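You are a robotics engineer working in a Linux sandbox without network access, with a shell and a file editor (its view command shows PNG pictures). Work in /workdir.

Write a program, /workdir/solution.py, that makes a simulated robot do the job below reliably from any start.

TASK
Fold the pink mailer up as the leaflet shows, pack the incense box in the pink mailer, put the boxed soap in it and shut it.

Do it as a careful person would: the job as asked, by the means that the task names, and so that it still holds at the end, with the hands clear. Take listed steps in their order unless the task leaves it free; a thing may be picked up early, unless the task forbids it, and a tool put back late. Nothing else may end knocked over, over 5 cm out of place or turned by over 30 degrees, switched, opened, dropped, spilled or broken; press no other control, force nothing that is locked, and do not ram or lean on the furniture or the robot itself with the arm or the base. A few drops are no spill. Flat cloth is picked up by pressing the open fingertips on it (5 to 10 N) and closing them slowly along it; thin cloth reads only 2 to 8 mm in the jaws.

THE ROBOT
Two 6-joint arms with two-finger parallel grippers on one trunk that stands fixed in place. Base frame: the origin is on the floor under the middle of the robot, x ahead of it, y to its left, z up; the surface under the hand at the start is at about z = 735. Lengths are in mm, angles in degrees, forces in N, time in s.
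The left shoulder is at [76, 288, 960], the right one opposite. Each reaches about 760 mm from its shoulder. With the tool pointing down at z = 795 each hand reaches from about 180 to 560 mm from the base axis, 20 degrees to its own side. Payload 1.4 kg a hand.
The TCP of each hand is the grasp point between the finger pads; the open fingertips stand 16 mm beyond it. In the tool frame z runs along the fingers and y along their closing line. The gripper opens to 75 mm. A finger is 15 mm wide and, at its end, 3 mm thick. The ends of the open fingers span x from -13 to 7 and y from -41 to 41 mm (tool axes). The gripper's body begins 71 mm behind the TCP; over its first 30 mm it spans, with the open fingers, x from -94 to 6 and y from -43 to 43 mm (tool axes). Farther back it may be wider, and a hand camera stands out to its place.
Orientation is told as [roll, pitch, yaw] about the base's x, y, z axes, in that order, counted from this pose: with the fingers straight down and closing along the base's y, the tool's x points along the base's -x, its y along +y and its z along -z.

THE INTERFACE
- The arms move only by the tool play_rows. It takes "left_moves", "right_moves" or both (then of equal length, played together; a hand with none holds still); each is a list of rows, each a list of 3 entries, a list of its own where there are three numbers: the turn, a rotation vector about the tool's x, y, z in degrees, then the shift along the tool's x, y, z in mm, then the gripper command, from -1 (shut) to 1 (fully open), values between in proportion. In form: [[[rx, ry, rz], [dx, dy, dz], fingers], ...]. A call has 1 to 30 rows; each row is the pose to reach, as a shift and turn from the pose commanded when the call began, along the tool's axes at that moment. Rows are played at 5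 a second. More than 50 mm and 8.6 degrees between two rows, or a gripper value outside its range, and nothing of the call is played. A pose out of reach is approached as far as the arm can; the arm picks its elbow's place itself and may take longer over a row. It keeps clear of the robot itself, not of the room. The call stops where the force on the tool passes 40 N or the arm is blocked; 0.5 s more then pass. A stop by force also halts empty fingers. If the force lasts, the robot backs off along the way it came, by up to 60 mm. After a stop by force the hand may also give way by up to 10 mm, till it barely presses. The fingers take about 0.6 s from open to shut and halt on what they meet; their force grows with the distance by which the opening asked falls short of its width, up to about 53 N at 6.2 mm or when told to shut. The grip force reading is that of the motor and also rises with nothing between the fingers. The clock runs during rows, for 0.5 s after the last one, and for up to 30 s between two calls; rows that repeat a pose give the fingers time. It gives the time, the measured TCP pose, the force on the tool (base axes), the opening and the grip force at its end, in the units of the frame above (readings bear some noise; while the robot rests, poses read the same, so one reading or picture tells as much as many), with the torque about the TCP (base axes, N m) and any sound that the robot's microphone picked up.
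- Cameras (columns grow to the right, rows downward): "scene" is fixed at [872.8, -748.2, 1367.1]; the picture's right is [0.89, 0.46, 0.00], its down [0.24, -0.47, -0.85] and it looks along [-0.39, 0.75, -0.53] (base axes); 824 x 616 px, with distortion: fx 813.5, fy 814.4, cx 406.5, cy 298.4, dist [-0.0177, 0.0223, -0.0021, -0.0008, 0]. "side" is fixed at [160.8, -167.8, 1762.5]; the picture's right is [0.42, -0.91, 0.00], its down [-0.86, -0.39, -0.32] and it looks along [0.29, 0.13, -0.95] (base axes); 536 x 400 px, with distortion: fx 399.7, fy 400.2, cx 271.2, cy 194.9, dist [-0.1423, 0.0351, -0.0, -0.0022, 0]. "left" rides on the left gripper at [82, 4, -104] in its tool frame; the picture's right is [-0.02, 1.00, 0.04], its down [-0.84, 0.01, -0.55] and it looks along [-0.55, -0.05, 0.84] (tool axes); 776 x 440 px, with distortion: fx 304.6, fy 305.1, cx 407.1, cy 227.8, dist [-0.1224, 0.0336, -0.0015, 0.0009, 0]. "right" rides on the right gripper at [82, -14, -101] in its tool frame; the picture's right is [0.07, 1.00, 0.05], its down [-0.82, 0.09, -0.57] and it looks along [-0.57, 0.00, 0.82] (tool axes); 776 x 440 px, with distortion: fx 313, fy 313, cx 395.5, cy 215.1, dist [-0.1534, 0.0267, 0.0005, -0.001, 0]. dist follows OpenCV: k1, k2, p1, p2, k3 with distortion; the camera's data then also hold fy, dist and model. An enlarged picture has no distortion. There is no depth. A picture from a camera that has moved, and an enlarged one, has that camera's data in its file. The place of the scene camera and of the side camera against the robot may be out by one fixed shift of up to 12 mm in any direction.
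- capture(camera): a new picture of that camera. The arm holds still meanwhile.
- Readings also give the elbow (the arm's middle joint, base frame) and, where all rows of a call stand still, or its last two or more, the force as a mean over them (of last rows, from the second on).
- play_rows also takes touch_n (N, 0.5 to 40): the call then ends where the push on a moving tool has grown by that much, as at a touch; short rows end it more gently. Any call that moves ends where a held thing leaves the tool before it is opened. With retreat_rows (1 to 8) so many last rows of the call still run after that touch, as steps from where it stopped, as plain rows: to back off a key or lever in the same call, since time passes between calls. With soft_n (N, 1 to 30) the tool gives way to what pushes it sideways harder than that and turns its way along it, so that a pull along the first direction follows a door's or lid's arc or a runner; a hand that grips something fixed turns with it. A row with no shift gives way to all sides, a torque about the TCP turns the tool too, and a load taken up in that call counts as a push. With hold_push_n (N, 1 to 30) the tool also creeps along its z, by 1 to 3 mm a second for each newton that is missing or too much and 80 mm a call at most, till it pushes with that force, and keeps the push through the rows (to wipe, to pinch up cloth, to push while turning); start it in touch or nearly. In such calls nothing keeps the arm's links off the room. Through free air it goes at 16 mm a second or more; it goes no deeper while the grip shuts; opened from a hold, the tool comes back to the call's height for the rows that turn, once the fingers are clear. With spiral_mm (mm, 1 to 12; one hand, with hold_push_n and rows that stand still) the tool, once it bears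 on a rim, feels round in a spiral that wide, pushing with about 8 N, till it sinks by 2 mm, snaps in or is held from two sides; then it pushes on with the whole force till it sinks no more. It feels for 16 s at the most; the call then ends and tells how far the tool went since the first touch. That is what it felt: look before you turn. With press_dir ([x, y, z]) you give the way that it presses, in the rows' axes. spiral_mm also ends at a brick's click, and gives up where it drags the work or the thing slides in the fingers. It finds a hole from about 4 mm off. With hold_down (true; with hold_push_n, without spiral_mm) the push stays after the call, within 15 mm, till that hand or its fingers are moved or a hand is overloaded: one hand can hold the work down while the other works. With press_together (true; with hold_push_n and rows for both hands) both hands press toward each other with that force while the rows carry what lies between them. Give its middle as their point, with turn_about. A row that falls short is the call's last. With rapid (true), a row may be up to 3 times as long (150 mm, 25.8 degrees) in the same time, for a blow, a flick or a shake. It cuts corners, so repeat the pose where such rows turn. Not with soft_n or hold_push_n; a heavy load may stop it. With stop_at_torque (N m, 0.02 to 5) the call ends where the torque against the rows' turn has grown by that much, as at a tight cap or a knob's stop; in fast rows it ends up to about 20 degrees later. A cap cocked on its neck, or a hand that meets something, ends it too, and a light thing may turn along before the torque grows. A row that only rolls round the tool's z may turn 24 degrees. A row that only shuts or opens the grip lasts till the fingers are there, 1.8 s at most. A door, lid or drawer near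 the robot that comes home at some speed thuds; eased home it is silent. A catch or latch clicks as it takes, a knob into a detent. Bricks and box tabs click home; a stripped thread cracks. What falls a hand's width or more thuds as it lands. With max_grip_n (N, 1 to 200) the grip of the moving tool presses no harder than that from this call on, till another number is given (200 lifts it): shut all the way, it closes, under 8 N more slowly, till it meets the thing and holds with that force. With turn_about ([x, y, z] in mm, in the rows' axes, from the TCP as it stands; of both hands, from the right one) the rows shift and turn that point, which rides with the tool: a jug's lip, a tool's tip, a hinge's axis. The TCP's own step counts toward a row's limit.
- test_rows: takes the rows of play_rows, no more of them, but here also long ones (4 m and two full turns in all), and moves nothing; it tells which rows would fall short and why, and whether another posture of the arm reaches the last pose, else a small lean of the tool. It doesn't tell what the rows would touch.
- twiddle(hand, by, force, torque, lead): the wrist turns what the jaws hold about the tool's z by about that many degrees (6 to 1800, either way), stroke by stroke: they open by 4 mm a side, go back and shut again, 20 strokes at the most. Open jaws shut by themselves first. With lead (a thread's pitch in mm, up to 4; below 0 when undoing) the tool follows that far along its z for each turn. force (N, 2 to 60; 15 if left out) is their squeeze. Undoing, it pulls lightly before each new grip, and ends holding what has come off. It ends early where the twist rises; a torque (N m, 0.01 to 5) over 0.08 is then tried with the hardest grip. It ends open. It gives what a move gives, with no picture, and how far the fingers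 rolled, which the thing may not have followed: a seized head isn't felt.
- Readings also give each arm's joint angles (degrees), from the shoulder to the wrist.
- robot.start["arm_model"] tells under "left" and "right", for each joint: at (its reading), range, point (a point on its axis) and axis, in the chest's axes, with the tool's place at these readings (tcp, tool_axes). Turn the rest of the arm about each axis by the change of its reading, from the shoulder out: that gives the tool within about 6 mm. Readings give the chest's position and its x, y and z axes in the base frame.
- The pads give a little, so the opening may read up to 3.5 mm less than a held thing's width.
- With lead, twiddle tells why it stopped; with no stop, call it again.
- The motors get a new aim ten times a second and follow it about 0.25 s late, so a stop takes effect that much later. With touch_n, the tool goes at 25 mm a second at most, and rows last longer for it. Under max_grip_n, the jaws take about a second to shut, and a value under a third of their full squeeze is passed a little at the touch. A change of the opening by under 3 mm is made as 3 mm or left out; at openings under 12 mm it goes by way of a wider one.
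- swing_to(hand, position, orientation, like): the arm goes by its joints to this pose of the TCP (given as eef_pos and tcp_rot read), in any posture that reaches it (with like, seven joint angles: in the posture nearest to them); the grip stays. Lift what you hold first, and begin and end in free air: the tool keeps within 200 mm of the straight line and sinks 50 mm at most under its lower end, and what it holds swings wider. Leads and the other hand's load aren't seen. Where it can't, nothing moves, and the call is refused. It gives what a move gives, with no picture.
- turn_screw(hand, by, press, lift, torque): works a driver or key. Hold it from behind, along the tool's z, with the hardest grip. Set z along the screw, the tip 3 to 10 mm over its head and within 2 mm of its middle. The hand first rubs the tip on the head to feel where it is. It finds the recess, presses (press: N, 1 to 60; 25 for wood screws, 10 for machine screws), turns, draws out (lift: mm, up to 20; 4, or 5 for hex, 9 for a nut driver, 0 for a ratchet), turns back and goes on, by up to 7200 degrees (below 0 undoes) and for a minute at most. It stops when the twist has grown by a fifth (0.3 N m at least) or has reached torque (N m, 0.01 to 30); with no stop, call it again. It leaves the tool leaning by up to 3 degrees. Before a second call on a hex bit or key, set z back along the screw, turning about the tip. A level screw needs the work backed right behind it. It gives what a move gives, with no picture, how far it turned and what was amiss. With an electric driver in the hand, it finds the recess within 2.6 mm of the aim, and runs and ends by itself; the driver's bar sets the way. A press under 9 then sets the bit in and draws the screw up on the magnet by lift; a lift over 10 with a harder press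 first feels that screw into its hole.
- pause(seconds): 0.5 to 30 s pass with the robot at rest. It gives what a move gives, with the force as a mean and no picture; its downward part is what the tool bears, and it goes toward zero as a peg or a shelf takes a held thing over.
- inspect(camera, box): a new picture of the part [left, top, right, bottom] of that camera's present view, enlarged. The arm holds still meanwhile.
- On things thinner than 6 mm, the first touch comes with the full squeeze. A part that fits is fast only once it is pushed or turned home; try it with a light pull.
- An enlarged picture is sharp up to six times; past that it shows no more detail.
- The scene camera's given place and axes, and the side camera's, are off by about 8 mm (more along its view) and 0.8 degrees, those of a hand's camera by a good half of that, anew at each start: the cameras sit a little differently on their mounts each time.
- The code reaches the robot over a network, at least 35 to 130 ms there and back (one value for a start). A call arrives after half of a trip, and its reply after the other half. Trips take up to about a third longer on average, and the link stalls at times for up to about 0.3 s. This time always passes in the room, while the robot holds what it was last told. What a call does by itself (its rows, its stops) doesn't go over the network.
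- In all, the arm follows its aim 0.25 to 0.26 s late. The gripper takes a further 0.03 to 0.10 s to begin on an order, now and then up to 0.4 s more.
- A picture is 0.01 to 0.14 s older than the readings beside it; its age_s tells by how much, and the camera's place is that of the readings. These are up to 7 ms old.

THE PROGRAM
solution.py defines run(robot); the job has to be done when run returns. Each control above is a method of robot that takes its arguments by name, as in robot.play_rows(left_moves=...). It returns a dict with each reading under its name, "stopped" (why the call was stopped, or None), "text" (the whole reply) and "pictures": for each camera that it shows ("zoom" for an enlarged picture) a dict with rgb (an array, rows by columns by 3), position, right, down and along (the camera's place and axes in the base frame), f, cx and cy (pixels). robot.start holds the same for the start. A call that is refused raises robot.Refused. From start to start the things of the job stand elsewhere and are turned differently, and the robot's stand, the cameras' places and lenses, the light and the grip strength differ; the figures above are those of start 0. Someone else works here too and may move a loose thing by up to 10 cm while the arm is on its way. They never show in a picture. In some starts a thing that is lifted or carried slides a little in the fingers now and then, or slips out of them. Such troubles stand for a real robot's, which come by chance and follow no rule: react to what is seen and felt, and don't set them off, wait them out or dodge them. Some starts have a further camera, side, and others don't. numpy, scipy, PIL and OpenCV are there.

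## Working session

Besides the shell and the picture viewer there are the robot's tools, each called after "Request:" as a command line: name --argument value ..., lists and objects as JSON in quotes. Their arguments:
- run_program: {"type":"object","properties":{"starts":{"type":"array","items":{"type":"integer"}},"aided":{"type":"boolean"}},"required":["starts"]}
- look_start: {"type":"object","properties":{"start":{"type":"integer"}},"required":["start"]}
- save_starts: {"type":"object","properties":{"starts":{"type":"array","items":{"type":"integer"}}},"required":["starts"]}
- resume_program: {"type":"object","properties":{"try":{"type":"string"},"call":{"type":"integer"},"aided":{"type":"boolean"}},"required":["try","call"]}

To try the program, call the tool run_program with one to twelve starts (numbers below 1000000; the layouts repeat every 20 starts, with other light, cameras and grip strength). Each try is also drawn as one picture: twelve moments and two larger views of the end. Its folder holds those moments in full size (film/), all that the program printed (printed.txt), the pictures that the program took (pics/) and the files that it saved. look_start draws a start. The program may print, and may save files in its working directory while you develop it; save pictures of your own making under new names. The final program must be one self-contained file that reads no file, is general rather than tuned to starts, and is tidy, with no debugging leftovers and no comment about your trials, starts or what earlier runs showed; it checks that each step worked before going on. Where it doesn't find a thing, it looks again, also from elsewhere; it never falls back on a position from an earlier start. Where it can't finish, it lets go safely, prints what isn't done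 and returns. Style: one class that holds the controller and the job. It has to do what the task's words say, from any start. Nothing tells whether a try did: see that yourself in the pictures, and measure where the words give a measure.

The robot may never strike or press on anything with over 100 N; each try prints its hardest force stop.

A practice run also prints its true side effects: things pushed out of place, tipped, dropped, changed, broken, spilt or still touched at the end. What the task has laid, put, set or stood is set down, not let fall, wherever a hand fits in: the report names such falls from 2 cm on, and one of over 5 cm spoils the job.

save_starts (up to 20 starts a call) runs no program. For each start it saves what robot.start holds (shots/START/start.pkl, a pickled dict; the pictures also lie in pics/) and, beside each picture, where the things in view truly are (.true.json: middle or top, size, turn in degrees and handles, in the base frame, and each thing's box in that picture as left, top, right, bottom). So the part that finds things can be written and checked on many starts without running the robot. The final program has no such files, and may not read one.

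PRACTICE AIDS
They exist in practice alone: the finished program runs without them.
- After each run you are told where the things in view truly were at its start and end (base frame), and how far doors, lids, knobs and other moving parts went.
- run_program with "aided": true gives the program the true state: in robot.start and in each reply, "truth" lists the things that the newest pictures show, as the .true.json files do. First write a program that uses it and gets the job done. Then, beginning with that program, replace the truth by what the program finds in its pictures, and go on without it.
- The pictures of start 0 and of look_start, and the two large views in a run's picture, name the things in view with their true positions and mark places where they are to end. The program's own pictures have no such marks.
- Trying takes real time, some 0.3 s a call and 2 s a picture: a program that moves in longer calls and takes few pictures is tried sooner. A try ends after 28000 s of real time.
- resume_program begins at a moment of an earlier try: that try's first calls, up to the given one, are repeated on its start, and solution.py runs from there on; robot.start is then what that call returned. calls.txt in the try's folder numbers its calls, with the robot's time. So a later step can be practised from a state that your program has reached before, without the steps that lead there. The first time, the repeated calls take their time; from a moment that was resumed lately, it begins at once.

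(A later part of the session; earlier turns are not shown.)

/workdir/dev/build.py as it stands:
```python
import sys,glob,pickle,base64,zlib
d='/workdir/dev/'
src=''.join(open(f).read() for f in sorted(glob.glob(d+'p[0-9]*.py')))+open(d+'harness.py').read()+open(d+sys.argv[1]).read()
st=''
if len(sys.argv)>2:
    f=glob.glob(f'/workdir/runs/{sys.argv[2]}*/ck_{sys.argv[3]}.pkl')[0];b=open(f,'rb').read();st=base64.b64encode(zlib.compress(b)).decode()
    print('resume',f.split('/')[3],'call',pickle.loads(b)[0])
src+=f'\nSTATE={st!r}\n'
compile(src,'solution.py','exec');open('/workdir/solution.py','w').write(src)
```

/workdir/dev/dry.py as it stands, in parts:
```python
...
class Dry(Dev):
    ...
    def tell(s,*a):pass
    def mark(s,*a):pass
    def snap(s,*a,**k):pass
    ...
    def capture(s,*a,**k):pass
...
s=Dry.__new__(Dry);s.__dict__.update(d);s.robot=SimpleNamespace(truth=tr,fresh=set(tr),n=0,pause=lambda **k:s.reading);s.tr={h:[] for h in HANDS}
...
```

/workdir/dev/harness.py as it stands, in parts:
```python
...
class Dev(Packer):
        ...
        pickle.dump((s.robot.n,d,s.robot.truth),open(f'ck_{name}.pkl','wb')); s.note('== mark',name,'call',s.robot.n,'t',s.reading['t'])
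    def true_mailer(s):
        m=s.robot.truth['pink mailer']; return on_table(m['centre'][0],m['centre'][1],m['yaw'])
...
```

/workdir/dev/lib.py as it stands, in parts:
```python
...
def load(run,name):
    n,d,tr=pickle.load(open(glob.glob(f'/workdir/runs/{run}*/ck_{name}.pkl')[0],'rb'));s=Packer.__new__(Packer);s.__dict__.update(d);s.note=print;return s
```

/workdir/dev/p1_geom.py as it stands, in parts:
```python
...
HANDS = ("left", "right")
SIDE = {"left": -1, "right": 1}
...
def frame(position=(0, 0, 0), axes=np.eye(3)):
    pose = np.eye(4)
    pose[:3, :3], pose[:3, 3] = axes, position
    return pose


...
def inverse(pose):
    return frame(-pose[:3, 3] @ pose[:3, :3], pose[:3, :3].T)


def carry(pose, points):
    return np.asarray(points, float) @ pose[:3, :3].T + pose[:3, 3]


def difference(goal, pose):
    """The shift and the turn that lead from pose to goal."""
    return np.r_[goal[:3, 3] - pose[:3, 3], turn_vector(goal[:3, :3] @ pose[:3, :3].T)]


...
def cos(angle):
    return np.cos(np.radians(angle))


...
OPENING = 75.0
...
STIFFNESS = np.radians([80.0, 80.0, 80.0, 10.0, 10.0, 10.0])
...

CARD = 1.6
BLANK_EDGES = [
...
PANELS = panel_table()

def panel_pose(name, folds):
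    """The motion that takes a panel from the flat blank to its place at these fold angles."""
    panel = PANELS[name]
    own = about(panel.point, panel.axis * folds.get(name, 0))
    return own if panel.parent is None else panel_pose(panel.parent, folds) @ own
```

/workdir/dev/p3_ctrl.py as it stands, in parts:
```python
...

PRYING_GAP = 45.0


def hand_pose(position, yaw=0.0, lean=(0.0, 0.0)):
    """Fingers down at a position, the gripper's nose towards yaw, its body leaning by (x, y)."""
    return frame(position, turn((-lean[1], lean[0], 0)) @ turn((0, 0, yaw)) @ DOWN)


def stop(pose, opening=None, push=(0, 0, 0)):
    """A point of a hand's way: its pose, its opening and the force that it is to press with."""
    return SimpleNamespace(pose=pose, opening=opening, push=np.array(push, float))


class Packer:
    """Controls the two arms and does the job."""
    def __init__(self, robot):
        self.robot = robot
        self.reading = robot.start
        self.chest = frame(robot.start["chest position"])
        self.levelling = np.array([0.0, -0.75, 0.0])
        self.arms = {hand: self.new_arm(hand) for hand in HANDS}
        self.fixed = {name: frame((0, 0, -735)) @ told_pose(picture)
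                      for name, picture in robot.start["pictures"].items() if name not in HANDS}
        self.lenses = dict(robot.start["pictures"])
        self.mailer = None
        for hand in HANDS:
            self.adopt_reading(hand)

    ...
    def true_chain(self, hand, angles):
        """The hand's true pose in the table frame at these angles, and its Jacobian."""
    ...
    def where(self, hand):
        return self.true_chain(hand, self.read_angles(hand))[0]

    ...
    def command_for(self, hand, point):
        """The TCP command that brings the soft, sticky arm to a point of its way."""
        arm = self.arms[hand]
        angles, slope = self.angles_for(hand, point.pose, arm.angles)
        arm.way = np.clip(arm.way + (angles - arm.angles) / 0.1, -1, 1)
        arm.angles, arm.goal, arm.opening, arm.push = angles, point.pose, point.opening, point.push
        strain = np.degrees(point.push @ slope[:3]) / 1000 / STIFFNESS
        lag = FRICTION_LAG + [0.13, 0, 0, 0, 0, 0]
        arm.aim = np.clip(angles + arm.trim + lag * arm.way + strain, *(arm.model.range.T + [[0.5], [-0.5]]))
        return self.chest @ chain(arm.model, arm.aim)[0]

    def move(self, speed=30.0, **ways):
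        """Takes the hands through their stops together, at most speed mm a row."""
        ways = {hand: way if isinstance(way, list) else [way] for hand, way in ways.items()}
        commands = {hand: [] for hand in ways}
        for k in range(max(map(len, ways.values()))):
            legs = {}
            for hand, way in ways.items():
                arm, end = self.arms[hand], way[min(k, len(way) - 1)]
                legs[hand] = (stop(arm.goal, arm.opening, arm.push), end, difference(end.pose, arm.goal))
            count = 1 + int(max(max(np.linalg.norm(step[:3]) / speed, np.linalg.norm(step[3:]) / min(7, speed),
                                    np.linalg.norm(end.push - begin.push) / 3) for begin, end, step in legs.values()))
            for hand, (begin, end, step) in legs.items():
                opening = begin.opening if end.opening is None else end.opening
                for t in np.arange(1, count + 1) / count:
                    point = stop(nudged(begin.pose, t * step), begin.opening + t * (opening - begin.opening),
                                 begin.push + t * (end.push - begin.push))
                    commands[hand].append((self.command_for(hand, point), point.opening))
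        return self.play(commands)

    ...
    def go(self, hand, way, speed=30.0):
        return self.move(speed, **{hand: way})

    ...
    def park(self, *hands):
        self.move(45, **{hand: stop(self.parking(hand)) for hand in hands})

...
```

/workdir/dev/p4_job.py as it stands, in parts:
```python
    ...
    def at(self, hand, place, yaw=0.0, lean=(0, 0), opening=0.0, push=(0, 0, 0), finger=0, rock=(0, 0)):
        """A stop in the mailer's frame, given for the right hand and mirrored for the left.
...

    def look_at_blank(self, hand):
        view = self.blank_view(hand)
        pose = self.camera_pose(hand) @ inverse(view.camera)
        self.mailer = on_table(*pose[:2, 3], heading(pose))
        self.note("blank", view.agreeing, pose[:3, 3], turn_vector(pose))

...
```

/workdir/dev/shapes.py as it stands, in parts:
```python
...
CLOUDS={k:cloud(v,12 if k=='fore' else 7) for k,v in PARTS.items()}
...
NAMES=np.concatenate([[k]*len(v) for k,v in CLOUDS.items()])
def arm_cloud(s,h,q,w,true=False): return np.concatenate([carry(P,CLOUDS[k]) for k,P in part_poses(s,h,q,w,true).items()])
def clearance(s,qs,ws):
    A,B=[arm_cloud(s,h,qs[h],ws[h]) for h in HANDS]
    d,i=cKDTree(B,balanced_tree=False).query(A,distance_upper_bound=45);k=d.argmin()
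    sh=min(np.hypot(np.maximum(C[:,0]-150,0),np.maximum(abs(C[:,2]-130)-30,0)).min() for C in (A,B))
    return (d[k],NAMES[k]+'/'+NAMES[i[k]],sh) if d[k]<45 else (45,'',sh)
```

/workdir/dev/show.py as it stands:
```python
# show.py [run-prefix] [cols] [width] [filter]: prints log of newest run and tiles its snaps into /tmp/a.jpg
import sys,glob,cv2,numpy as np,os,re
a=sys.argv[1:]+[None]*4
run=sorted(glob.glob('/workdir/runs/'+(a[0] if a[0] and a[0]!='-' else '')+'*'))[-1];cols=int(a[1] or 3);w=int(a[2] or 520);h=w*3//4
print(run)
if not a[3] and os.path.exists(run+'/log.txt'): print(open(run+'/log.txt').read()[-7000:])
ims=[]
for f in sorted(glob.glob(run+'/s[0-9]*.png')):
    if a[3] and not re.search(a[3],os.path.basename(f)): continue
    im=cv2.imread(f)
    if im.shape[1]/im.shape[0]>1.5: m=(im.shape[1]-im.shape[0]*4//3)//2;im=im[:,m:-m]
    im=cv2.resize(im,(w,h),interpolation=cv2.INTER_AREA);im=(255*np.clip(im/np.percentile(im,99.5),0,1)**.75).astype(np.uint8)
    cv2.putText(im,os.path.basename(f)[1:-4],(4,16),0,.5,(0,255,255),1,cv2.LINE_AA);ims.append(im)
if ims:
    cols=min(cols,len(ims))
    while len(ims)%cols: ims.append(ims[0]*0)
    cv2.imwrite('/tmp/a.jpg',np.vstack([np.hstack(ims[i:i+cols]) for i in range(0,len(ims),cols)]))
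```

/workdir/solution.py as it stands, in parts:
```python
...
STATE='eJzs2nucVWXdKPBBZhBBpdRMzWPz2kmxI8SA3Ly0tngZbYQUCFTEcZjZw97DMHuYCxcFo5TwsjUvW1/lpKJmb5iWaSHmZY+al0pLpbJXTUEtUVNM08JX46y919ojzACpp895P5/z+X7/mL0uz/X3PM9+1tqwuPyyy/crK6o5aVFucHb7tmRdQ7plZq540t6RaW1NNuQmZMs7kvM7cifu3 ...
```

```bash
cd /workdir
cat > dev/e.py <<'EOF'
def experiment(s):
    s.capture('scene')
    def P(o,m,r=48,f=0,off=2.5):
        t=min(m*.85,np.interp(m,[120,180],[100,90]))
        T=panel_pose('right inner',{'right outer':o,'right top':t,'right inner':m-t})
        return s.at('right',carry(T,(163+r,0,-off)),0,(np.interp(o+m,[90,150,200,270],[35,10,5,-8]),0),0,T[:3,2]*f)
    s.go('right',[s.at('right',(130,0,100),0,(40,0))]+[P(o,27) for o in (75,100,120,140)],12); s.tell('!')
    for o,m in ((140,50),(140,70),(132,90),(122,110),(112,130),(103,150),(96,165),(90,180),(86,185)):
        s.go('right',P(o,m,f=2),5); s.tell('%d %d'%(o,m))
        if m==150: s.mark('m150')
    s.snap('in',('scene','right','left'),at=(90,0,30),r=80)
    s.mark('in')
EOF
python3 dev/build.py e.py 019 rel && python3 dev/dry.py 2>&1 | tail -12
```

```text
resume 019_start14 call 189
experiment s.go('right',P(o,m,f=2),5); s.tell('%d %d'%(o,m)) :: clear 22 wrist/wrist row 3/4 goal
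dry: rows 52 calls 10
```

Request:
resume_program --try "019_start14" --call 189 --aided true

```text
start 14: the program ran to its end; ended at 311 s after 15 calls; force stops 0; side effects: mailer is still touched; mailer right inner is still touched; picture: runs/023_start14/film.png
truly, at the start (base frame, mm): pink mailer middle [419.0, -46.0, 745.0], turned -113.0 degrees; incense box middle [421.0, 310.0, 753.0], turned -90.0 degrees; pink mailer inside top [422.0, -47.0, 747.0], turned -113.0 degrees; boxed soap middle [439.0, -341.0, 754.0], turned -99.0 degrees; pink mailer left front ear middle [383.0, 96.0, 745.0], turned to -0.0 degrees (shut 90.0, open 0.0); pink mailer front wall middle [336.0, -10.0, 745.0], turned to 0.0 degrees (shut 90.0, open 0.0); pink mailer left outer wall middle [468.0, 69.0, 745.0], turned to -0.0 degrees (shut 90.0, open 0.0); pink mailer left wall top middle [482.0, 101.0, 745.0], turned to 0.0 degrees (shut 90.0, open 0.0); pink mailer left inner wall middle [496.0, 133.0, 745.0], turned to 0.0 degrees (shut 90.0, open 0.0); pink mailer right front ear middle [291.0, -117.0, 745.0], turned to -0.0 degrees (shut 90.0, open 0.0); pink mailer left back ear middle [547.0, 26.0, 745.0], turned to 0.0 degrees (shut 90.0, open 0.0); pink mailer back wall middle [502.0, -82.0, 745.0], turned to -0.0 degrees (shut 90.0, open 0.0); pink mailer right outer wall middle [369.0, -160.0, 745.0], turned to -0.0 degrees (shut 90.0, open 0.0); pressing board middle [466.0, 69.0, 638.0], turned -89.0 degrees; pink mailer right wall top middle [355.0, -192.0, 745.0], turned to 0.0 degrees (shut 90.0, open 0.0); pink mailer right back ear middle [454.0, -188.0, 745.0], turned to 0.0 degrees (shut 90.0, open 0.0)
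truly, at the end (base frame, mm): pink mailer middle [384.0, -1.0, 745.0], turned -95.0 degrees; incense box middle [421.0, 310.0, 753.0], turned -90.0 degrees; pink mailer inside top [388.0, -2.0, 747.0], turned -95.0 degrees; boxed soap middle [439.0, -341.0, 754.0], turned -99.0 degrees; pink mailer right inner wall middle [374.0, -107.0, 770.0], turned to 10.4 degrees (shut 90.0, open 0.0); pink mailer right outer wall middle [373.0, -117.0, 767.0], turned to 42.9 degrees (shut 90.0, open 0.0); pink mailer right wall top middle [372.0, -137.0, 787.0], turned to 157.3 degrees (shut 90.0, open 0.0); pink mailer left outer wall middle [395.0, 123.0, 745.0], turned to -0.0 degrees (shut 90.0, open 0.0); pink mailer left wall top middle [398.0, 158.0, 745.0], turned to 0.0 degrees (shut 90.0, open 0.0); pink mailer left back ear middle [483.0, 107.0, 745.0], turned to 0.0 degrees (shut 90.0, open 0.0); pink mailer right front ear middle [284.0, -109.0, 745.0], turned to 0.0 degrees (shut 90.0, open 0.0); pink mailer right back ear middle [462.0, -125.0, 745.0], turned to 0.0 degrees (shut 90.0, open 0.0); pink mailer left front ear middle [305.0, 122.0, 745.0], turned to 0.0 degrees (shut 90.0, open 0.0); pink mailer back wall middle [474.0, -9.0, 745.0], turned to -0.0 degrees (shut 90.0, open 0.0); pink mailer left inner wall middle [401.0, 192.0, 745.0], turned to -0.0 degrees (shut 90.0, open 0.0); pink mailer front wall middle [294.0, 7.0, 745.0], turned to 0.0 degrees (shut 90.0, open 0.0)
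truly, parts that move: pink mailer left front ear turns from 90 (shut) to 0 (open) degrees: -0 at the start, -0 to -0 on the way, 0 at the end; pink mailer front wall turns from 90 (shut) to 0 (open) degrees: 0 at the start, 0 to 0 on the way, 0 at the end; pink mailer left outer wall turns from 90 (shut) to 0 (open) degrees: -0 at the start, -0 to -0 on the way, -0 at the end; pink mailer left wall top turns from 90 (shut) to 0 (open) degrees: 0 at the start, 0 to 0 on the way, 0 at the end; pink mailer left inner wall turns from 90 (shut) to 0 (open) degrees: 0 at the start, 0 to 0 on the way, -0 at the end; pink mailer right front ear turns from 90 (shut) to 0 (open) degrees: -0 at the start, -0 to -0 on the way, 0 at the end; pink mailer left back ear turns from 90 (shut) to 0 (open) degrees: 0 at the start, 0 to 0 on the way, 0 at the end; pink mailer back wall turns from 90 (shut) to 0 (open) degrees: -0 at the start, -0 to -0 on the way, -0 at the end
```

```bash
cd /workdir && python3 dev/show.py - 3
```

```text
/workdir/runs/023_start14
! [384, -1, 745] y-95 t0 Ro:135 Rt:30 Ri:2 | L -71.3,0.9,-0.7 e -1.3,0.9,0.3 F -1,-0,10 w0.0 | R -4.6,-0.5,58.5 e 2.8,-0.5,1.3 F 3,-2,0 w0.0
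140 50 Ro:139 Rt:42 Ri:6 | R -7.9,0.6,35.0 e 1.6,0.6,-0.8 F 2,-1,2 w0.0
140 70 Rt:57 Ri:10 | R -1.1,0.2,17.7 e 3.4,0.2,-0.1 F 2,-4,2 w0.0
132 90 Rt:65 | R 4.1,-0.5,14.3 e -3.3,-0.5,-0.4 F -0,-1,2 w0.0
122 110 Ro:133 Rt:75 | R 13.1,0.5,18.3 e -9.1,0.5,3.9 F -3,1,1 w0.0
112 130 Ro:119 Rt:100 | R 31.3,1.4,21.1 e -7.1,1.4,6.2 F -4,0,1 w0.0
103 150 Ro:90 Rt:141 | R 63.0,-0.5,15.0 e 7.5,-0.5,-0.0 F -1,-1,1 w0.0
== mark m150 call 198 t 307.8
96 165 Ro:73 Rt:153 | R 77.7,-2.7,14.9 e 8.5,-2.7,-0.6 F -2,1,1 w0.0
90 180 Ro:50 Rt:157 | R 88.8,-3.1,17.2 e 5.6,-3.1,1.5 F -2,1,1 w0.0
86 185 Ro:43 | R 92.2,-2.4,17.4 e 3.8,-2.4,1.4 F -3,1,1 w0.0
in
== mark in call 204 t 311.0
real time 46 calls 204
```

View /tmp/a.jpg

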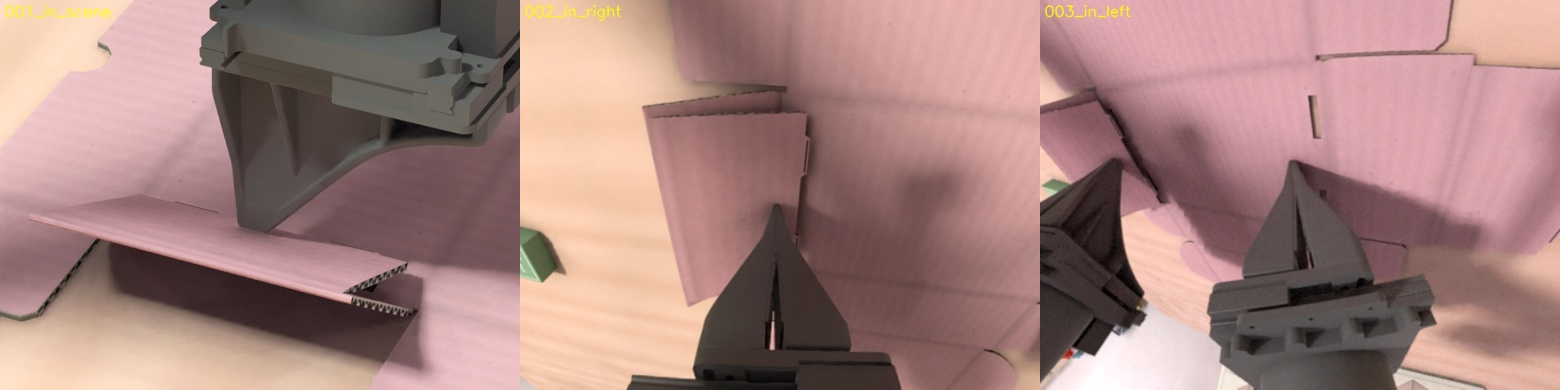

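```bash
cd /workdir
python3 - <<'EOF'
import json,glob,numpy as np
R=[]
for n in range(20):
    T={}
    for f in glob.glob(f'shots/{n}/pics/*.true.json'):
        for t in json.load(open(f))['things']: T[t['name']]=t
    m=T['pink mailer'];p=[t for k,t in T.items() if 'pivot' in t]
    R.append([m['foot_top_z'][0],m['centre'][2],m['foot_top_z'][1],np.mean([t['pivot'][2] for t in p]),np.mean([t['centre'][2] for t in p]),T['boxed soap']['foot_top_z'][0],m['size'][0],m['size'][1],m['size'][2]])
R=np.array(R);print((R[:,:6]-R[:,:1]).mean(0),R[:,6:].min(0),R[:,6:].max(0))
print({k:(t['centre'],t.get('size')) for k,t in T.items() if 'pivot' not in t})
EOF
python3 - <<'EOF'
import cv2
im=cv2.imread('/workdir/runs/023_start14/s001_in_scene.png');print(im.shape);cv2.imwrite('/tmp/a.jpg',cv2.resize(im[300:560,400:760],None,fx=2.2,fy=2.2,interpolation=cv2.INTER_CUBIC))
EOF
```

```text
[0.  1.3 3.  1.3 1.3 0. ] [186. 118.   3.] [186. 118.   3.]
(613, 824, 3)Traceback (most recent call last):
  File "<stdin>", line 10, in <module>
KeyError: 'centre'
```

View /tmp/a.jpg

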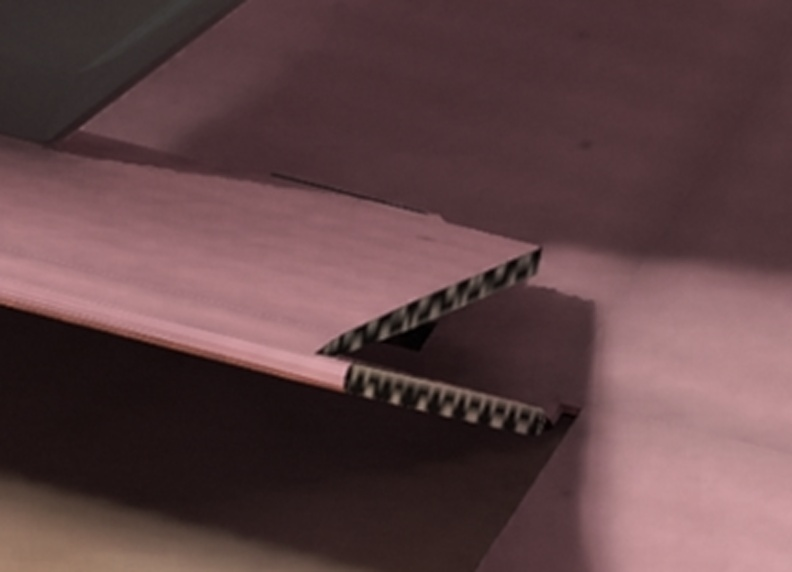

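```bash
cd /workdir
sed -i 's/^CARD = 1.6/CARD = 3.0/' dev/p1_geom.py
cat > dev/dry.py <<'EOF'
import sys,os,inspect as insp
os.chdir('/tmp');src=open('/workdir/solution.py').read();exec(compile(src,'/workdir/solution.py','exec'));exec(open('/workdir/dev/shapes.py').read())
n,d,tr=pickle.loads(zlib.decompress(base64.b64decode(STATE)))
LIM=float(sys.argv[1]) if len(sys.argv)>1 else 22
CL=float(sys.argv[2]) if len(sys.argv)>2 else 10
def _pc(p):
    g=np.stack(np.meshgrid(np.arange(-228,228,4.),np.arange(-122,294,4.)),-1).reshape(-1,2);o=p.outline[:,:2].astype(np.float32)
    g=g[np.all((g>=o.min(0))&(g<=o.max(0)),1)];g=[q for q in g if cv2.pointPolygonTest(o,tuple(q),False)>=0]
    for a,b in zip(o,np.roll(o,1,0)): g+=list(np.linspace(a,b,int(np.linalg.norm(a-b)/3)+2))
    return np.c_[np.array(g),np.full(len(g),1.5)]
PC={k:_pc(p) for k,p in PANELS.items()};PN=np.concatenate([[k]*len(v) for k,v in PC.items()])
class Dry(Dev):
    dry=True;rows=0;calls=0
    def note(s,*a):pass
    def tell(s,*a):pass
    def mark(s,*a):pass
    def snap(s,*a,**k):pass
    def settle(s,*a,**k):pass
    def capture(s,*a,**k):pass
    def look(s,*a,**k):return True
    def on_panel(s,hand,name,folds,*a,**k):
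        r=Packer.on_panel(s,hand,name,folds,*a,**k);r.folds={(f if f in PANELS else hand+' '+f):v for f,v in folds.items()};r.touch=name;return r
    def command_for(s,h,pt):
        r=Packer.command_for(s,h,pt);a=s.arms[h]
        s.tr[h].append((a.aim,a.angles,a.opening,difference(pt.pose,s.true_chain(h,a.angles)[0])));return r
    def read_angles(s,h): return s.arms[h].angles
    def move(s,speed=30.,grip=None,**ways):
        ways={h:w if isinstance(w,list) else [w] for h,w in ways.items()};s.W={};s.calls+=1;K=max(map(len,ways.values()))
        s.f1=dict(s.folds,**s.held)
        for k in range(K):
            leg={h:w[min(k,len(w)-1)] for h,w in ways.items()};s.f0=s.f1;s.held={};s.k='%d/%d'%(k,K);s.touch=getattr(s,'lt','#');s.lt='#'
            for p in leg.values():
                if hasattr(p,'folds'): s.held=p.folds;s.touch=s.lt=p.touch
            s.f1=dict(s.folds,**s.held);Packer.move(s,speed,**leg)
        o=['%s %.0f %s'%(k,*v) for k,v in s.W.items()]
        if o:
            fr=[f for f in insp.stack()[1:] if f.function!='go' and 'solution' in f.filename]
            print('<'.join('%s:%d'%(f.function,f.lineno) for f in fr[:2]),'::',' | '.join(o))
        return True
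    def worst(s,k,v,lim,t):
        if v<lim and v<s.W.get(k,(1e9,))[0]: s.W[k]=(v,t+' @'+s.k)
    def play(s,cmds,*a,**kw):
        N=max(map(len,s.tr.values()));s.rows+=N
        for i in range(N):
            T={h:s.tr[h][i] if s.tr[h] else (s.arms[h].aim,s.arms[h].angles,s.arms[h].opening,np.zeros(6)) for h in HANDS}
            for k in (0,1):
                c=clearance(s,{h:T[h][k] for h in HANDS},{h:T[h][2] for h in HANDS});s.worst('shelf',c[2],LIM,'');s.worst('arms',c[0],LIM,c[1])
            t=(i+1)/N;f={k:s.f0.get(k,0)*(1-t)+t*v for k,v in s.f1.items()}
            C=np.concatenate([carry(s.mailer@panel_pose(k,f),v) for k,v in PC.items()]);up=C[:,2]>6
            for h in HANDS:
                s.worst('ik '+h,-np.linalg.norm(T[h][3]),-3,str(T[h][1].round()))
                A=arm_cloud(s,h,T[h][1],T[h][2],True);near=np.char.startswith(NAMES,'f')&(NAMES!='fore')&(np.concatenate(list(CLOUDS.values()))[:,2]>-32)
                s.worst('table '+h,A[~near,2].min(),CL,NAMES[~near][A[~near,2].argmin()])
                for m,c in ((~near,up),(near,up&~np.char.endswith(PN,s.touch))):
                    if c.any():
                        dd,j=cKDTree(C[c],balanced_tree=False).query(A[m],distance_upper_bound=CL);k=dd.argmin()
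                        if dd[k]<CL: s.worst(h[0].upper()+'~'+PN[c][j[k]],dd[k],CL,NAMES[m][k])
        s.tr={h:[] for h in HANDS}
        return True
if os.path.exists('/workdir/dev/dry_extra.py'): exec(open('/workdir/dev/dry_extra.py').read())
s=Dry.__new__(Dry);s.folds={};s.held={};s.__dict__.update(d);s.robot=SimpleNamespace(truth=tr,fresh=set(tr),n=0,pause=lambda **k:s.reading);s.tr={h:[] for h in HANDS}
experiment(s);print('dry: rows',s.rows,'calls',s.calls)
EOF
python3 - <<'EOF'
p='/workdir/dev/p4_job.py';s=open(p).read()
b=s.index('    def look_at_blank')
s='''    # ------------------------------------------------------------ stops on the mailer

    def at(self, hand, place, yaw=0.0, lean=(0, 0), opening=0.0, push=(0, 0, 0), finger=0):
        """A stop in the mailer's frame, given for the right hand and mirrored for the left.

        At yaw 0 the gripper's nose points to the lid. With finger, place is that of one finger's end.
        """
        s = SIDE[hand]
        pose = hand_pose(np.multiply(place, (s, 1, 1)), 90 + s * yaw, (s * lean[0], lean[1]))
        pose = pose @ frame((0, -s * finger * opening / 2, 0))
        return stop(self.mailer @ pose, opening, self.mailer[:3, :3] @ np.multiply(push, (s, 1, 1)))

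    def on_panel(self, hand, name, folds, place, yaw=0.0, lean=(0, 0), opening=0.0, push=(0, 0, 0), finger=0):
        """Like at(), with place and push given on the flat blank and carried along by the folds."""
        pose = panel_pose(sided("right", name), {sided("right", crease): angle for crease, angle in folds.items()})
        return self.at(hand, carry(pose, place), yaw, lean, opening, pose[:3, :3] @ push, finger)

    def lag(self, hand):
        """How far the hand stands from its goal, in the mailer's axes as at() takes them."""
        return (self.where(hand) - self.arms[hand].goal)[:3, 3] @ self.mailer[:3, :3] * (SIDE[hand], 1, 1)

    def rise(self, hand, height=110.0):
        """Lets go of any push and lifts the hand straight up to a height."""
        goal = self.arms[hand].goal
        self.go(hand, [stop(goal), stop(frame((0, 0, max(0, height - goal[2, 3]))) @ goal)], 25)

    def hold(self, hand, u, v, yaw=0.0, lean=(25, 0), force=20.0):
        """Presses the mailer down on the table."""
        def spot(z, push=0.0):
            return self.at(hand, (u, v, z), yaw, lean, 0, (0, 0, -push))

        self.rise(hand)
        self.go(hand, [spot(110), spot(12)])
        self.go(hand, [spot(CARD), spot(0, force)], 6)

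    # ------------------------------------------------------------ folding

    def pry(self, hand, name, edge, shares, angle):
        """Gives a flat crease its first bend, lifting a panel's outer edge by a pad's friction.

        shares tells how much each crease on the way bends; the first one takes the lasting bend.
        """
        def tip(out, z, push=(0, 0, 0)):
            return self.at(hand, (edge[0] + out, edge[1], z), 0, (6, 0), OPENING, push, -1)

        def lifted(a, push=4.5):
            folds = {sided(hand, crease): a if share == 1 else share * min(a, YIELD) for crease, share in shares.items()}
            motion = self.mailer @ panel_pose(sided(hand, name), folds) @ inverse(self.mailer)
            flat = tip(-2, 0, (-push, 0, min(a, YIELD) / 15)) if push else tip(15, 0)
            return stop(motion @ flat.pose, OPENING, motion[:3, :3] @ flat.push)

        self.rise(hand)
        for _ in range(4):
            self.go(hand, [tip(12, 110), tip(8, 6)])
            self.settle(hand, within=1.5)
            self.go(hand, [tip(6, 1), tip(6, -0.5, (0, 0, -2)), tip(0, -0.5, (-1, 0, -2)), tip(-2, -0.5, (-4.5, 0, -2))], 4)
            self.tell("edge")
            for a in np.linspace(0, angle, 5)[1:]:
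                self.go(hand, lifted(a), 5)
                self.tell("a%d" % a)
            held = np.linalg.norm(self.lag(hand)) < 9
            self.robot.pause(seconds=3 if held else 0.5)
            self.go(hand, lifted(angle, 0), 8)
            self.tell("let go")
            if held:
                return True
        return False

    def under_wing(self, hand, front, back, push=0.0, out=0.0):
        """A stop with the shut fingers under the lid's wing, at these folds of the two walls.

        For a fold of the front wall, that wall stays on the table and the floor turns up.
        """
        depth, gap = (np.interp(front + back, (30, 90, 140), span) for span in ((12, 20, 20), (16, 7, 5)))
        point = self.on_panel(hand, "wing", {"back": back, "lid": 5 * push, "wing": 6 * push},
                              (136 - depth + out, 190, -gap), 0, (50, 0), 0, (-0.6 * push, 0, push))
        motion = self.mailer @ panel_pose("front", {"front": -front}) @ inverse(self.mailer)
        point.pose[:3, 3], point.push = carry(motion, point.pose[:3, 3]), motion[:3, :3] @ point.push
        point.pose[2, 3] = max(point.pose[2, 3], 4)
        return point

    def crease_back(self):
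        self.hold("left", 20, 20)
        self.pry("right", "wing", (136.1, 192), {"back": 1, "lid": 0.5, "wing": 0.65}, 34)
        self.folds["back"] = 14

    def crease_front(self):
        self.hold("left", 20, -82)
        self.go("right", [self.under_wing("right", 0, 25, out=45), self.under_wing("right", 0, 8, out=35)])
        self.go("right", self.under_wing("right", 0, 8), 10)
        self.tell("under")
        for a in (5, 15, 25, 35, 45):
            self.go("right", self.under_wing("right", a, 20, 1), 8)
            self.tell("a%d" % a)
        self.robot.pause(seconds=3)
        self.go("right", [self.under_wing("right", a, 15, 0.3) for a in (35, 20, 5)] + [self.under_wing("right", 0, 8)], 12)
        self.go("right", self.under_wing("right", 0, 8, out=35))
        self.rise("left")
        self.folds["front"] = 24

    def raise_front(self):
        def tip(angle, push=0.0, out=0.0):
            depth, gap = (np.interp(angle, (15, 70), span) for span in ((6, 16), (13, 2)))
            lean = (angle / 10, -np.interp(angle, (15, 40, 90, 140), (20, 28, 25, 0)))
            return self.on_panel("right", "front", {"front": angle}, (65, depth - 121.7 - out, -gap), 90, lean, 0,
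                                 (0, push * cos(min(angle + 20, 90)), push))

        self.hold("left", 42, 10)
        self.rise("right")
        self.go("right", [self.at("right", (65, -135, 110), 90, (0, -10)), tip(15, out=14)])
        self.settle("right", within=2)
        self.go("right", tip(17), 6)
        for a, f in ((30, 2), (45, 3), (60, 3), (80, 3), (100, 2.5), (120, 2), (142, 2.5)):
            self.go("right", tip(a, f), 6)
            self.tell("a%d" % a)
        self.robot.pause(seconds=4)
        self.go("right", [tip(a) for a in (120, 100, 80, 65)], 12)
        self.folds["front"] = 80
        self.rise("right")

    def raise_back(self):
        self.hold("left", 25, -15, -55, (20, -15))
        self.go("right", [self.at("right", (190, 100, 110), 0, (40, 0)), self.under_wing("right", 0, 8, out=35)])
        self.go("right", self.under_wing("right", 0, 8), 10)
        for a in (25, 45, 60, 75, 90):
            self.go("right", self.under_wing("right", 0, a, 1.5), 10)
            self.tell("a%d" % a)
        self.robot.pause(seconds=2)
        self.go("right", [self.under_wing("right", 0, a) for a in (75, 60, 45, 30)], 15)
        self.folds["back"] = 45
        self.hold("left", 150, -10, 0, (35, 0))
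        self.tell("reheld")
        for a in (45, 60, 75, 90, 105, 120, 132, 142):
            self.go("right", self.under_wing("right", 0, a, min(1, a / 90)), 10)
            self.tell("a%d" % a)
        self.robot.pause(seconds=4)
        self.go("right", [self.under_wing("right", 0, a) for a in (125, 110, 95, 80, 65)], 15)
        self.go("right", self.under_wing("right", 0, 62, out=50))
        self.folds["back"] = 78

'''+s[b:]
open(p,'w').write(s)
p='/workdir/dev/p3_ctrl.py';s=open(p).read()
s=s.replace("PRYING_GAP = 45.0\n\n\n","").replace("        self.mailer = None\n","        self.mailer, self.folds = None, {}\n")
open(p,'w').write(s)
p='/workdir/dev/p1_geom.py';s=open(p).read()
s=s.replace("CARD = 3.0\n","CARD = 3.0\nYIELD = 20.0\n").replace("def panel_pose(","def sided(hand, name):\n    return name if name in PANELS else f\"{hand} {name}\"\n\n\ndef panel_pose(")
open(p,'w').write(s)
p='/workdir/dev/harness.py';s=open(p).read()
s=s.replace("    def true_mailer(s):","""    def fixz(s):
        s.levelling[2]+=1.4; s.folds={}
        for k in s.fixed: s.fixed[k]=frame((0,0,1.4))@s.fixed[k]
        for a in s.arms.values(): a.goal=frame((0,0,1.4))@a.goal
    def true_mailer(s):""")
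open(p,'w').write(s)
EOF
cat > dev/e.py <<'EOF'
def experiment(s):
    s.fixz(); s.capture('scene')
    for step in ('crease_back','crease_front','raise_front','raise_back'):
        getattr(s,step)(); s.snap(step+'!'); s.capture('scene'); s.mark(step)
EOF
python3 dev/build.py e.py 008 sq && time python3 dev/dry.py 2>&1 | tail -22
```

```text
resume 008_start14 call 89
pry:655<crease_back:683 :: ik right -6 [16. 83. 18. 69. 84. 24.] @3/4
pry:658<crease_back:683 :: ik right -4 [17. 82. 18. 70. 85. 24.] @0/1
raise_front:709<experiment:841 :: shelf 11  @1/2
raise_front:711<experiment:841 :: shelf 17  @0/1
hold:632<raise_back:721 :: arms 0 cam/f+ @1/2 | L~front 9 body @1/2
hold:633<raise_back:721 :: arms 4 cam/f- @0/2 | L~front 1 body @0/2
raise_back:722<experiment:841 :: arms 10 cam/f+ @0/2 | L~front 1 body @0/2
raise_back:723<experiment:841 :: L~front 1 body @0/1
raise_back:725<experiment:841 :: L~front 1 body @0/1
raise_back:725<experiment:841 :: L~front 1 body @0/1
raise_back:725<experiment:841 :: L~front 1 body @0/1 | R~right wing 7 f+ @0/1
raise_back:725<experiment:841 :: L~front 1 body @0/1 | R~right wing 7 f+ @0/1
raise_back:725<experiment:841 :: L~front 1 body @0/1 | R~right wing 9 f+ @0/1 | L~left wing 1 wrist @0/1 | L~tuck 1 wrist @0/1
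raise_back:728<experiment:841 :: L~left wing 1 wrist @0/4 | R~right wing 5 f+ @0/4 | L~front 1 body @0/4
rise:624<hold:631 :: L~front 1 body @0/2 | R~right wing 8 f+ @0/2
raise_back:733<experiment:841 :: R~right wing 7 f+ @0/1
raise_back:733<experiment:841 :: R~right wing 7 f+ @0/1
raise_back:733<experiment:841 :: R~right wing 5 f+ @0/1
raise_back:733<experiment:841 :: R~right wing 7 f+ @0/1
raise_back:733<experiment:841 :: R~right wing 9 f+ @0/1
raise_back:736<experiment:841 :: R~right wing 5 f+ @4/5
dry: rows 434 calls 63
real	0m7.165s
user	0m7.119s
sys	0m0.094s
```

```bash
cd /workdir && sed -i "s/,'raise_back')/)/" dev/e.py && python3 dev/build.py e.py 008 sq
```

```text
resume 008_start14 call 89
```

Request:
resume_program --try "008_start14" --call 89 --aided true

```text
start 14: the program ran to its end; ended at 251 s after 87 calls; force stops 0; side effects: mailer is still touched; picture: runs/024_start14/film.png
truly, at the start (base frame, mm): pink mailer middle [419.0, -46.0, 745.0], turned -113.0 degrees; incense box middle [421.0, 310.0, 753.0], turned -90.0 degrees; pink mailer inside top [422.0, -47.0, 747.0], turned -113.0 degrees; boxed soap middle [439.0, -341.0, 754.0], turned -99.0 degrees; pink mailer left front ear middle [383.0, 96.0, 745.0], turned to -0.0 degrees (shut 90.0, open 0.0); pink mailer front wall middle [336.0, -10.0, 745.0], turned to 0.0 degrees (shut 90.0, open 0.0); pink mailer left outer wall middle [468.0, 69.0, 745.0], turned to -0.0 degrees (shut 90.0, open 0.0); pink mailer left wall top middle [482.0, 101.0, 745.0], turned to 0.0 degrees (shut 90.0, open 0.0); pink mailer left inner wall middle [496.0, 133.0, 745.0], turned to 0.0 degrees (shut 90.0, open 0.0); pink mailer right front ear middle [291.0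, -117.0, 745.0], turned to -0.0 degrees (shut 90.0, open 0.0); pink mailer left back ear middle [547.0, 26.0, 745.0], turned to 0.0 degrees (shut 90.0, open 0.0); pink mailer back wall middle [502.0, -82.0, 745.0], turned to -0.0 degrees (shut 90.0, open 0.0); pink mailer right outer wall middle [369.0, -160.0, 745.0], turned to -0.0 degrees (shut 90.0, open 0.0); pressing board middle [466.0, 69.0, 638.0], turned -89.0 degrees; pink mailer right wall top middle [355.0, -192.0, 745.0], turned to 0.0 degrees (shut 90.0, open 0.0); pink mailer right back ear middle [454.0, -188.0, 745.0], turned to 0.0 degrees (shut 90.0, open 0.0)
truly, at the end (base frame, mm): pink mailer middle [384.0, -1.0, 745.0], turned -95.0 degrees; incense box middle [421.0, 310.0, 753.0], turned -90.0 degrees; pink mailer inside top [388.0, -1.0, 747.0], turned -95.0 degrees; boxed soap middle [439.0, -341.0, 754.0], turned -99.0 degrees; pink mailer left outer wall middle [394.0, 124.0, 745.0], turned to 0.0 degrees (shut 90.0, open 0.0); pink mailer back wall middle [475.0, -8.0, 745.0], turned to 0.0 degrees (shut 90.0, open 0.0); pink mailer left back ear middle [482.0, 108.0, 745.0], turned to 0.0 degrees (shut 90.0, open 0.0); pink mailer front wall middle [294.0, 6.0, 745.0], turned to 0.0 degrees (shut 90.0, open 0.0); pink mailer left wall top middle [397.0, 158.0, 745.0], turned to 0.0 degrees (shut 90.0, open 0.0); pink mailer left front ear middle [305.0, 122.0, 745.0], turned to 0.0 degrees (shut 90.0, open 0.0); pink mailer right front ear middle [286.0, -110.0, 745.0], turned to 0.0 degrees (shut 90.0, open 0.0); pink mailer left inner wall middle [400.0, 192.0, 745.0], turned to -0.0 degrees (shut 90.0, open 0.0); pink mailer right outer wall middle [374.0, -126.0, 745.0], turned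 to -0.0 degrees (shut 90.0, open 0.0); pink mailer lid middle [563.0, -16.0, 745.0], turned to -0.0 degrees (shut 90.0, open 0.0); pink mailer right wall top middle [371.0, -160.0, 745.0], turned to 0.0 degrees (shut 90.0, open 0.0); pink mailer left lid wing middle [572.0, 89.0, 745.0], turned to 0.0 degrees (shut 90.0, open 0.0)
truly, parts that move: pink mailer left front ear turns from 90 (shut) to 0 (open) degrees: -0 at the start, -0 to -0 on the way, 0 at the end; pink mailer front wall turns from 90 (shut) to 0 (open) degrees: 0 at the start, 0 to 0 on the way, 0 at the end; pink mailer left outer wall turns from 90 (shut) to 0 (open) degrees: -0 at the start, -0 to -0 on the way, 0 at the end; pink mailer left wall top turns from 90 (shut) to 0 (open) degrees: 0 at the start, 0 to 0 on the way, 0 at the end; pink mailer left inner wall turns from 90 (shut) to 0 (open) degrees: 0 at the start, 0 to 0 on the way, -0 at the end; pink mailer right front ear turns from 90 (shut) to 0 (open) degrees: -0 at the start, -0 to -0 on the way, 0 at the end; pink mailer left back ear turns from 90 (shut) to 0 (open) degrees: 0 at the start, 0 to 0 on the way, 0 at the end; pink mailer back wall turns from 90 (shut) to 0 (open) degrees: -0 at the start, -0 to 2.2 on the way, 0 at the end
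```

```bash
cd /workdir && python3 dev/show.py - 3
```

```text
/workdir/runs/024_start14
edge [384, -1, 745] y-95 t0 | L -21.8,18.5,-1.4 e -1.8,-1.5,-1.4 F 0,0,19 w0.0 | R 94.2,189.1,9.1 e -2.6,-2.9,5.7 F 4,-2,4 w75.0
a8 | R 71.4,191.1,34.2 e -25.1,2.4,4.2 F -2,5,0 w75.0
a17 | R 62.6,180.4,58.2 e -33.5,0.2,3.5 F -3,4,-1 w75.0
a25 | R 62.0,170.4,77.2 e -33.9,0.8,3.4 F -1,0,-0 w75.0
a34 | R 61.5,158.9,94.4 e -34.4,1.2,5.0 F -2,3,1 w75.0
let go | R 112.4,153.4,87.1 e -0.0,-1.6,-5.1 F -1,2,-0 w75.0
edge | R 102.7,191.0,7.8 e 5.9,-1.0,4.4 F 5,-1,6 w75.0
a8 B:2 Rw:9 | R 92.6,179.0,14.5 e -3.9,-9.7,-15.5 F 1,4,-1 w75.0
a17 B:-0 Rw:0 | R 63.1,178.7,47.7 e -33.0,-1.5,-7.0 F -0,2,-0 w75.0
a25 | R 60.7,170.9,67.7 e -35.2,1.3,-6.1 F -0,1,1 w75.0
a34 | R 59.3,160.6,85.8 e -36.6,2.9,-3.6 F -1,2,0 w75.0
let go | R 109.6,157.4,80.5 e -2.9,2.4,-11.6 F -1,1,0 w75.0
edge | R 95.2,189.7,8.8 e -1.6,-2.3,5.4 F 5,-3,5 w75.0
a8 | R 69.7,189.3,36.8 e -26.8,0.6,6.9 F -2,3,-0 w75.0
a17 | R 63.0,179.0,60.3 e -33.1,-1.2,5.6 F -1,2,-1 w75.0
a25 | R 64.3,167.7,81.9 e -31.6,-1.9,8.0 F -1,2,0 w75.0
a34 | R 65.2,154.2,97.8 e -30.7,-3.5,8.4 F -1,1,0 w75.0
let go | R 115.8,150.3,91.4 e 3.3,-4.7,-0.7 F -0,0,-1 w75.0
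edge | R 99.7,187.2,8.4 e 2.9,-4.8,5.0 F 3,3,7 w75.0
a8 | R 72.8,182.8,27.7 e -23.7,-5.9,-2.2 F -2,5,-1 w75.0
a17 | R 66.3,172.0,53.3 e -29.7,-8.2,-1.4 F -1,3,0 w75.0
a25 | R 66.5,161.9,73.4 e -29.4,-7.6,-0.5 F -1,2,0 w75.0
a34 | R 66.7,148.7,89.3 e -29.2,-9.0,-0.1 F -1,1,0 w75.0
let go | R 117.0,145.0,83.7 e 4.6,-10.0,-8.5 F -2,1,-1 w75.0
crease_back!
== mark crease_back call 139 t 184.6
under | L -22.1,-84.5,-0.3 e -2.1,-2.5,-0.3 F -1,-0,21 w0.0 | R 134.0,184.8,0.7 e 10.0,-6.4,-3.3 F 3,4,0 w0.0
a5 | R 121.6,170.5,58.0 e -4.0,-10.6,-3.1 F 0,-1,-1 w0.0
a15 | R 122.1,155.1,99.6 e -2.8,-11.5,-2.8 F 0,1,-0 w0.0
a25 | R 120.5,131.5,136.7 e -2.9,-13.2,-4.2 F -0,-0,-1 w0.0
a35 | R 118.7,102.1,170.2 e -3.2,-14.0,-4.6 F 0,2,0 w0.0
a45 | R 118.4,67.7,198.5 e -2.0,-14.4,-4.6 F -1,4,-0 w0.0
crease_front! | L -21.1,-81.5,110.7 e -1.1,0.5,0.7 F 0,-1,-2 w0.0 | R 159.3,184.2,1.0 e 0.3,-6.9,-3.0 F 0,-1,0 w0.0
== mark crease_front call 156 t 219.5
a30 | L -43.4,7.8,-1.0 e -1.4,-2.2,-1.0 F -1,-1,20 w0.0 | R 64.4,-102.9,24.5 e -0.6,8.5,5.9 F -1,1,-1 w0.0
a45 | R 61.7,-89.0,40.4 e -3.3,12.3,8.7 F 1,-0,-1 w0.0
a60 | R 60.0,-75.4,50.3 e -5.0,12.6,9.6 F 1,-2,-1 w0.0
a80 | R 60.3,-57.5,55.8 e -4.7,13.0,8.9 F -1,1,-0 w0.0
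a100 | R 62.1,-43.0,52.8 e -2.9,11.3,4.7 F 1,-1,-0 w0.0
a120 | R 62.7,-30.8,45.3 e -2.3,7.9,1.6 F 1,-1,2 w0.0
a142 | R 65.2,-17.5,30.8 e 0.2,6.8,-2.2 F 2,-2,2 w0.0
raise_front! | R 65.9,-83.6,110.2 e 0.9,-0.4,0.2 F -0,1,0 w0.0
== mark raise_front call 176 t 251.2
real time 256 calls 176
```

```bash
cd /workdir
python3 - <<'EOF'
p='/workdir/dev/p3_ctrl.py';s=open(p).read()
s=s.replace('''def stop(pose, opening=None, push=(0, 0, 0)):
    """A point of a hand's way: its pose, its opening and the force that it is to press with."""
    return SimpleNamespace(pose=pose, opening=opening, push=np.array(push, float))''','''def stop(pose, opening=None, push=(0, 0, 0), offset=0.0):
    """A point of a hand's way: pose, opening, and the force to press with, offset along the jaws."""
    return SimpleNamespace(pose=pose, opening=opening, push=np.array(push, float), offset=offset)''')
s=s.replace("        strain = np.degrees(point.push @ slope[:3]) / 1000 / STIFFNESS","        torque = np.cross(point.offset * point.pose[:3, 1], point.push)\n        strain = (np.degrees(point.push @ slope[:3]) + torque @ slope[3:]) / 1000 / STIFFNESS")
s=s.replace("begin.push + t * (end.push - begin.push))","begin.push + t * (end.push - begin.push), end.offset)")
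open(p,'w').write(s)
p='/workdir/dev/p4_job.py';s=open(p).read()
s=s.replace('''        pose = pose @ frame((0, -s * finger * opening / 2, 0))
        return stop(self.mailer @ pose, opening, self.mailer[:3, :3] @ np.multiply(push, (s, 1, 1)))''','''        offset = s * finger * opening / 2
        return stop(self.mailer @ pose @ frame((0, -offset, 0)), opening,
                    self.mailer[:3, :3] @ np.multiply(push, (s, 1, 1)), offset)''')
open(p,'w').write(s)
EOF
cat > dev/e.py <<'EOF'
def experiment(s):
    s.fixz(); s.park('left'); s.capture('scene')
    def T(v,z,f=0,a=0,w=75): return s.at('right',(30,v,z),90,(0,a-1.3),w,(0,0,-f),-1)
    def tips(l):
        s.tell(l); w=s.reading['right_grip_width']; s.note('   tips',*carry(inverse(s.mailer)@s.where('right'),[(0,w/2,0),(0,-w/2,0)])[:,1:],s.reading['right_gripper_force'])
    s.go('right',[T(-52,110),T(-52,10)]); s.settle('right'); s.mark('over')
    for f,w in ((12,60),(18,60),(12,55)):
        s.go('right',[T(-52,30),T(-52,10)]); s.settle('right'); tips('over')
        s.go('right',[T(-52,3),T(-52,1,f)],5); tips('down')
        s.go('right',[T(-54,1,f,0,w)]*4,5); tips('shut')
        for a in (8,16,24,32,40):
            s.go('right',T(-55,1,f,a,w),4); tips('a%d'%a)
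        ok=s.robot.truth['pink mailer front wall']['now']>25
        if ok: s.robot.pause(seconds=2)
        s.go('right',[T(-55,3,0,40,75),T(-55,50,0,20,75)],6); s.tell('rel!')
        if ok: break
    s.mark('set')
EOF
python3 dev/build.py e.py 008 sq && python3 dev/dry.py 2>&1 | tail -22
```

```text
resume 008_start14 call 89
dry: rows 144 calls 29
```

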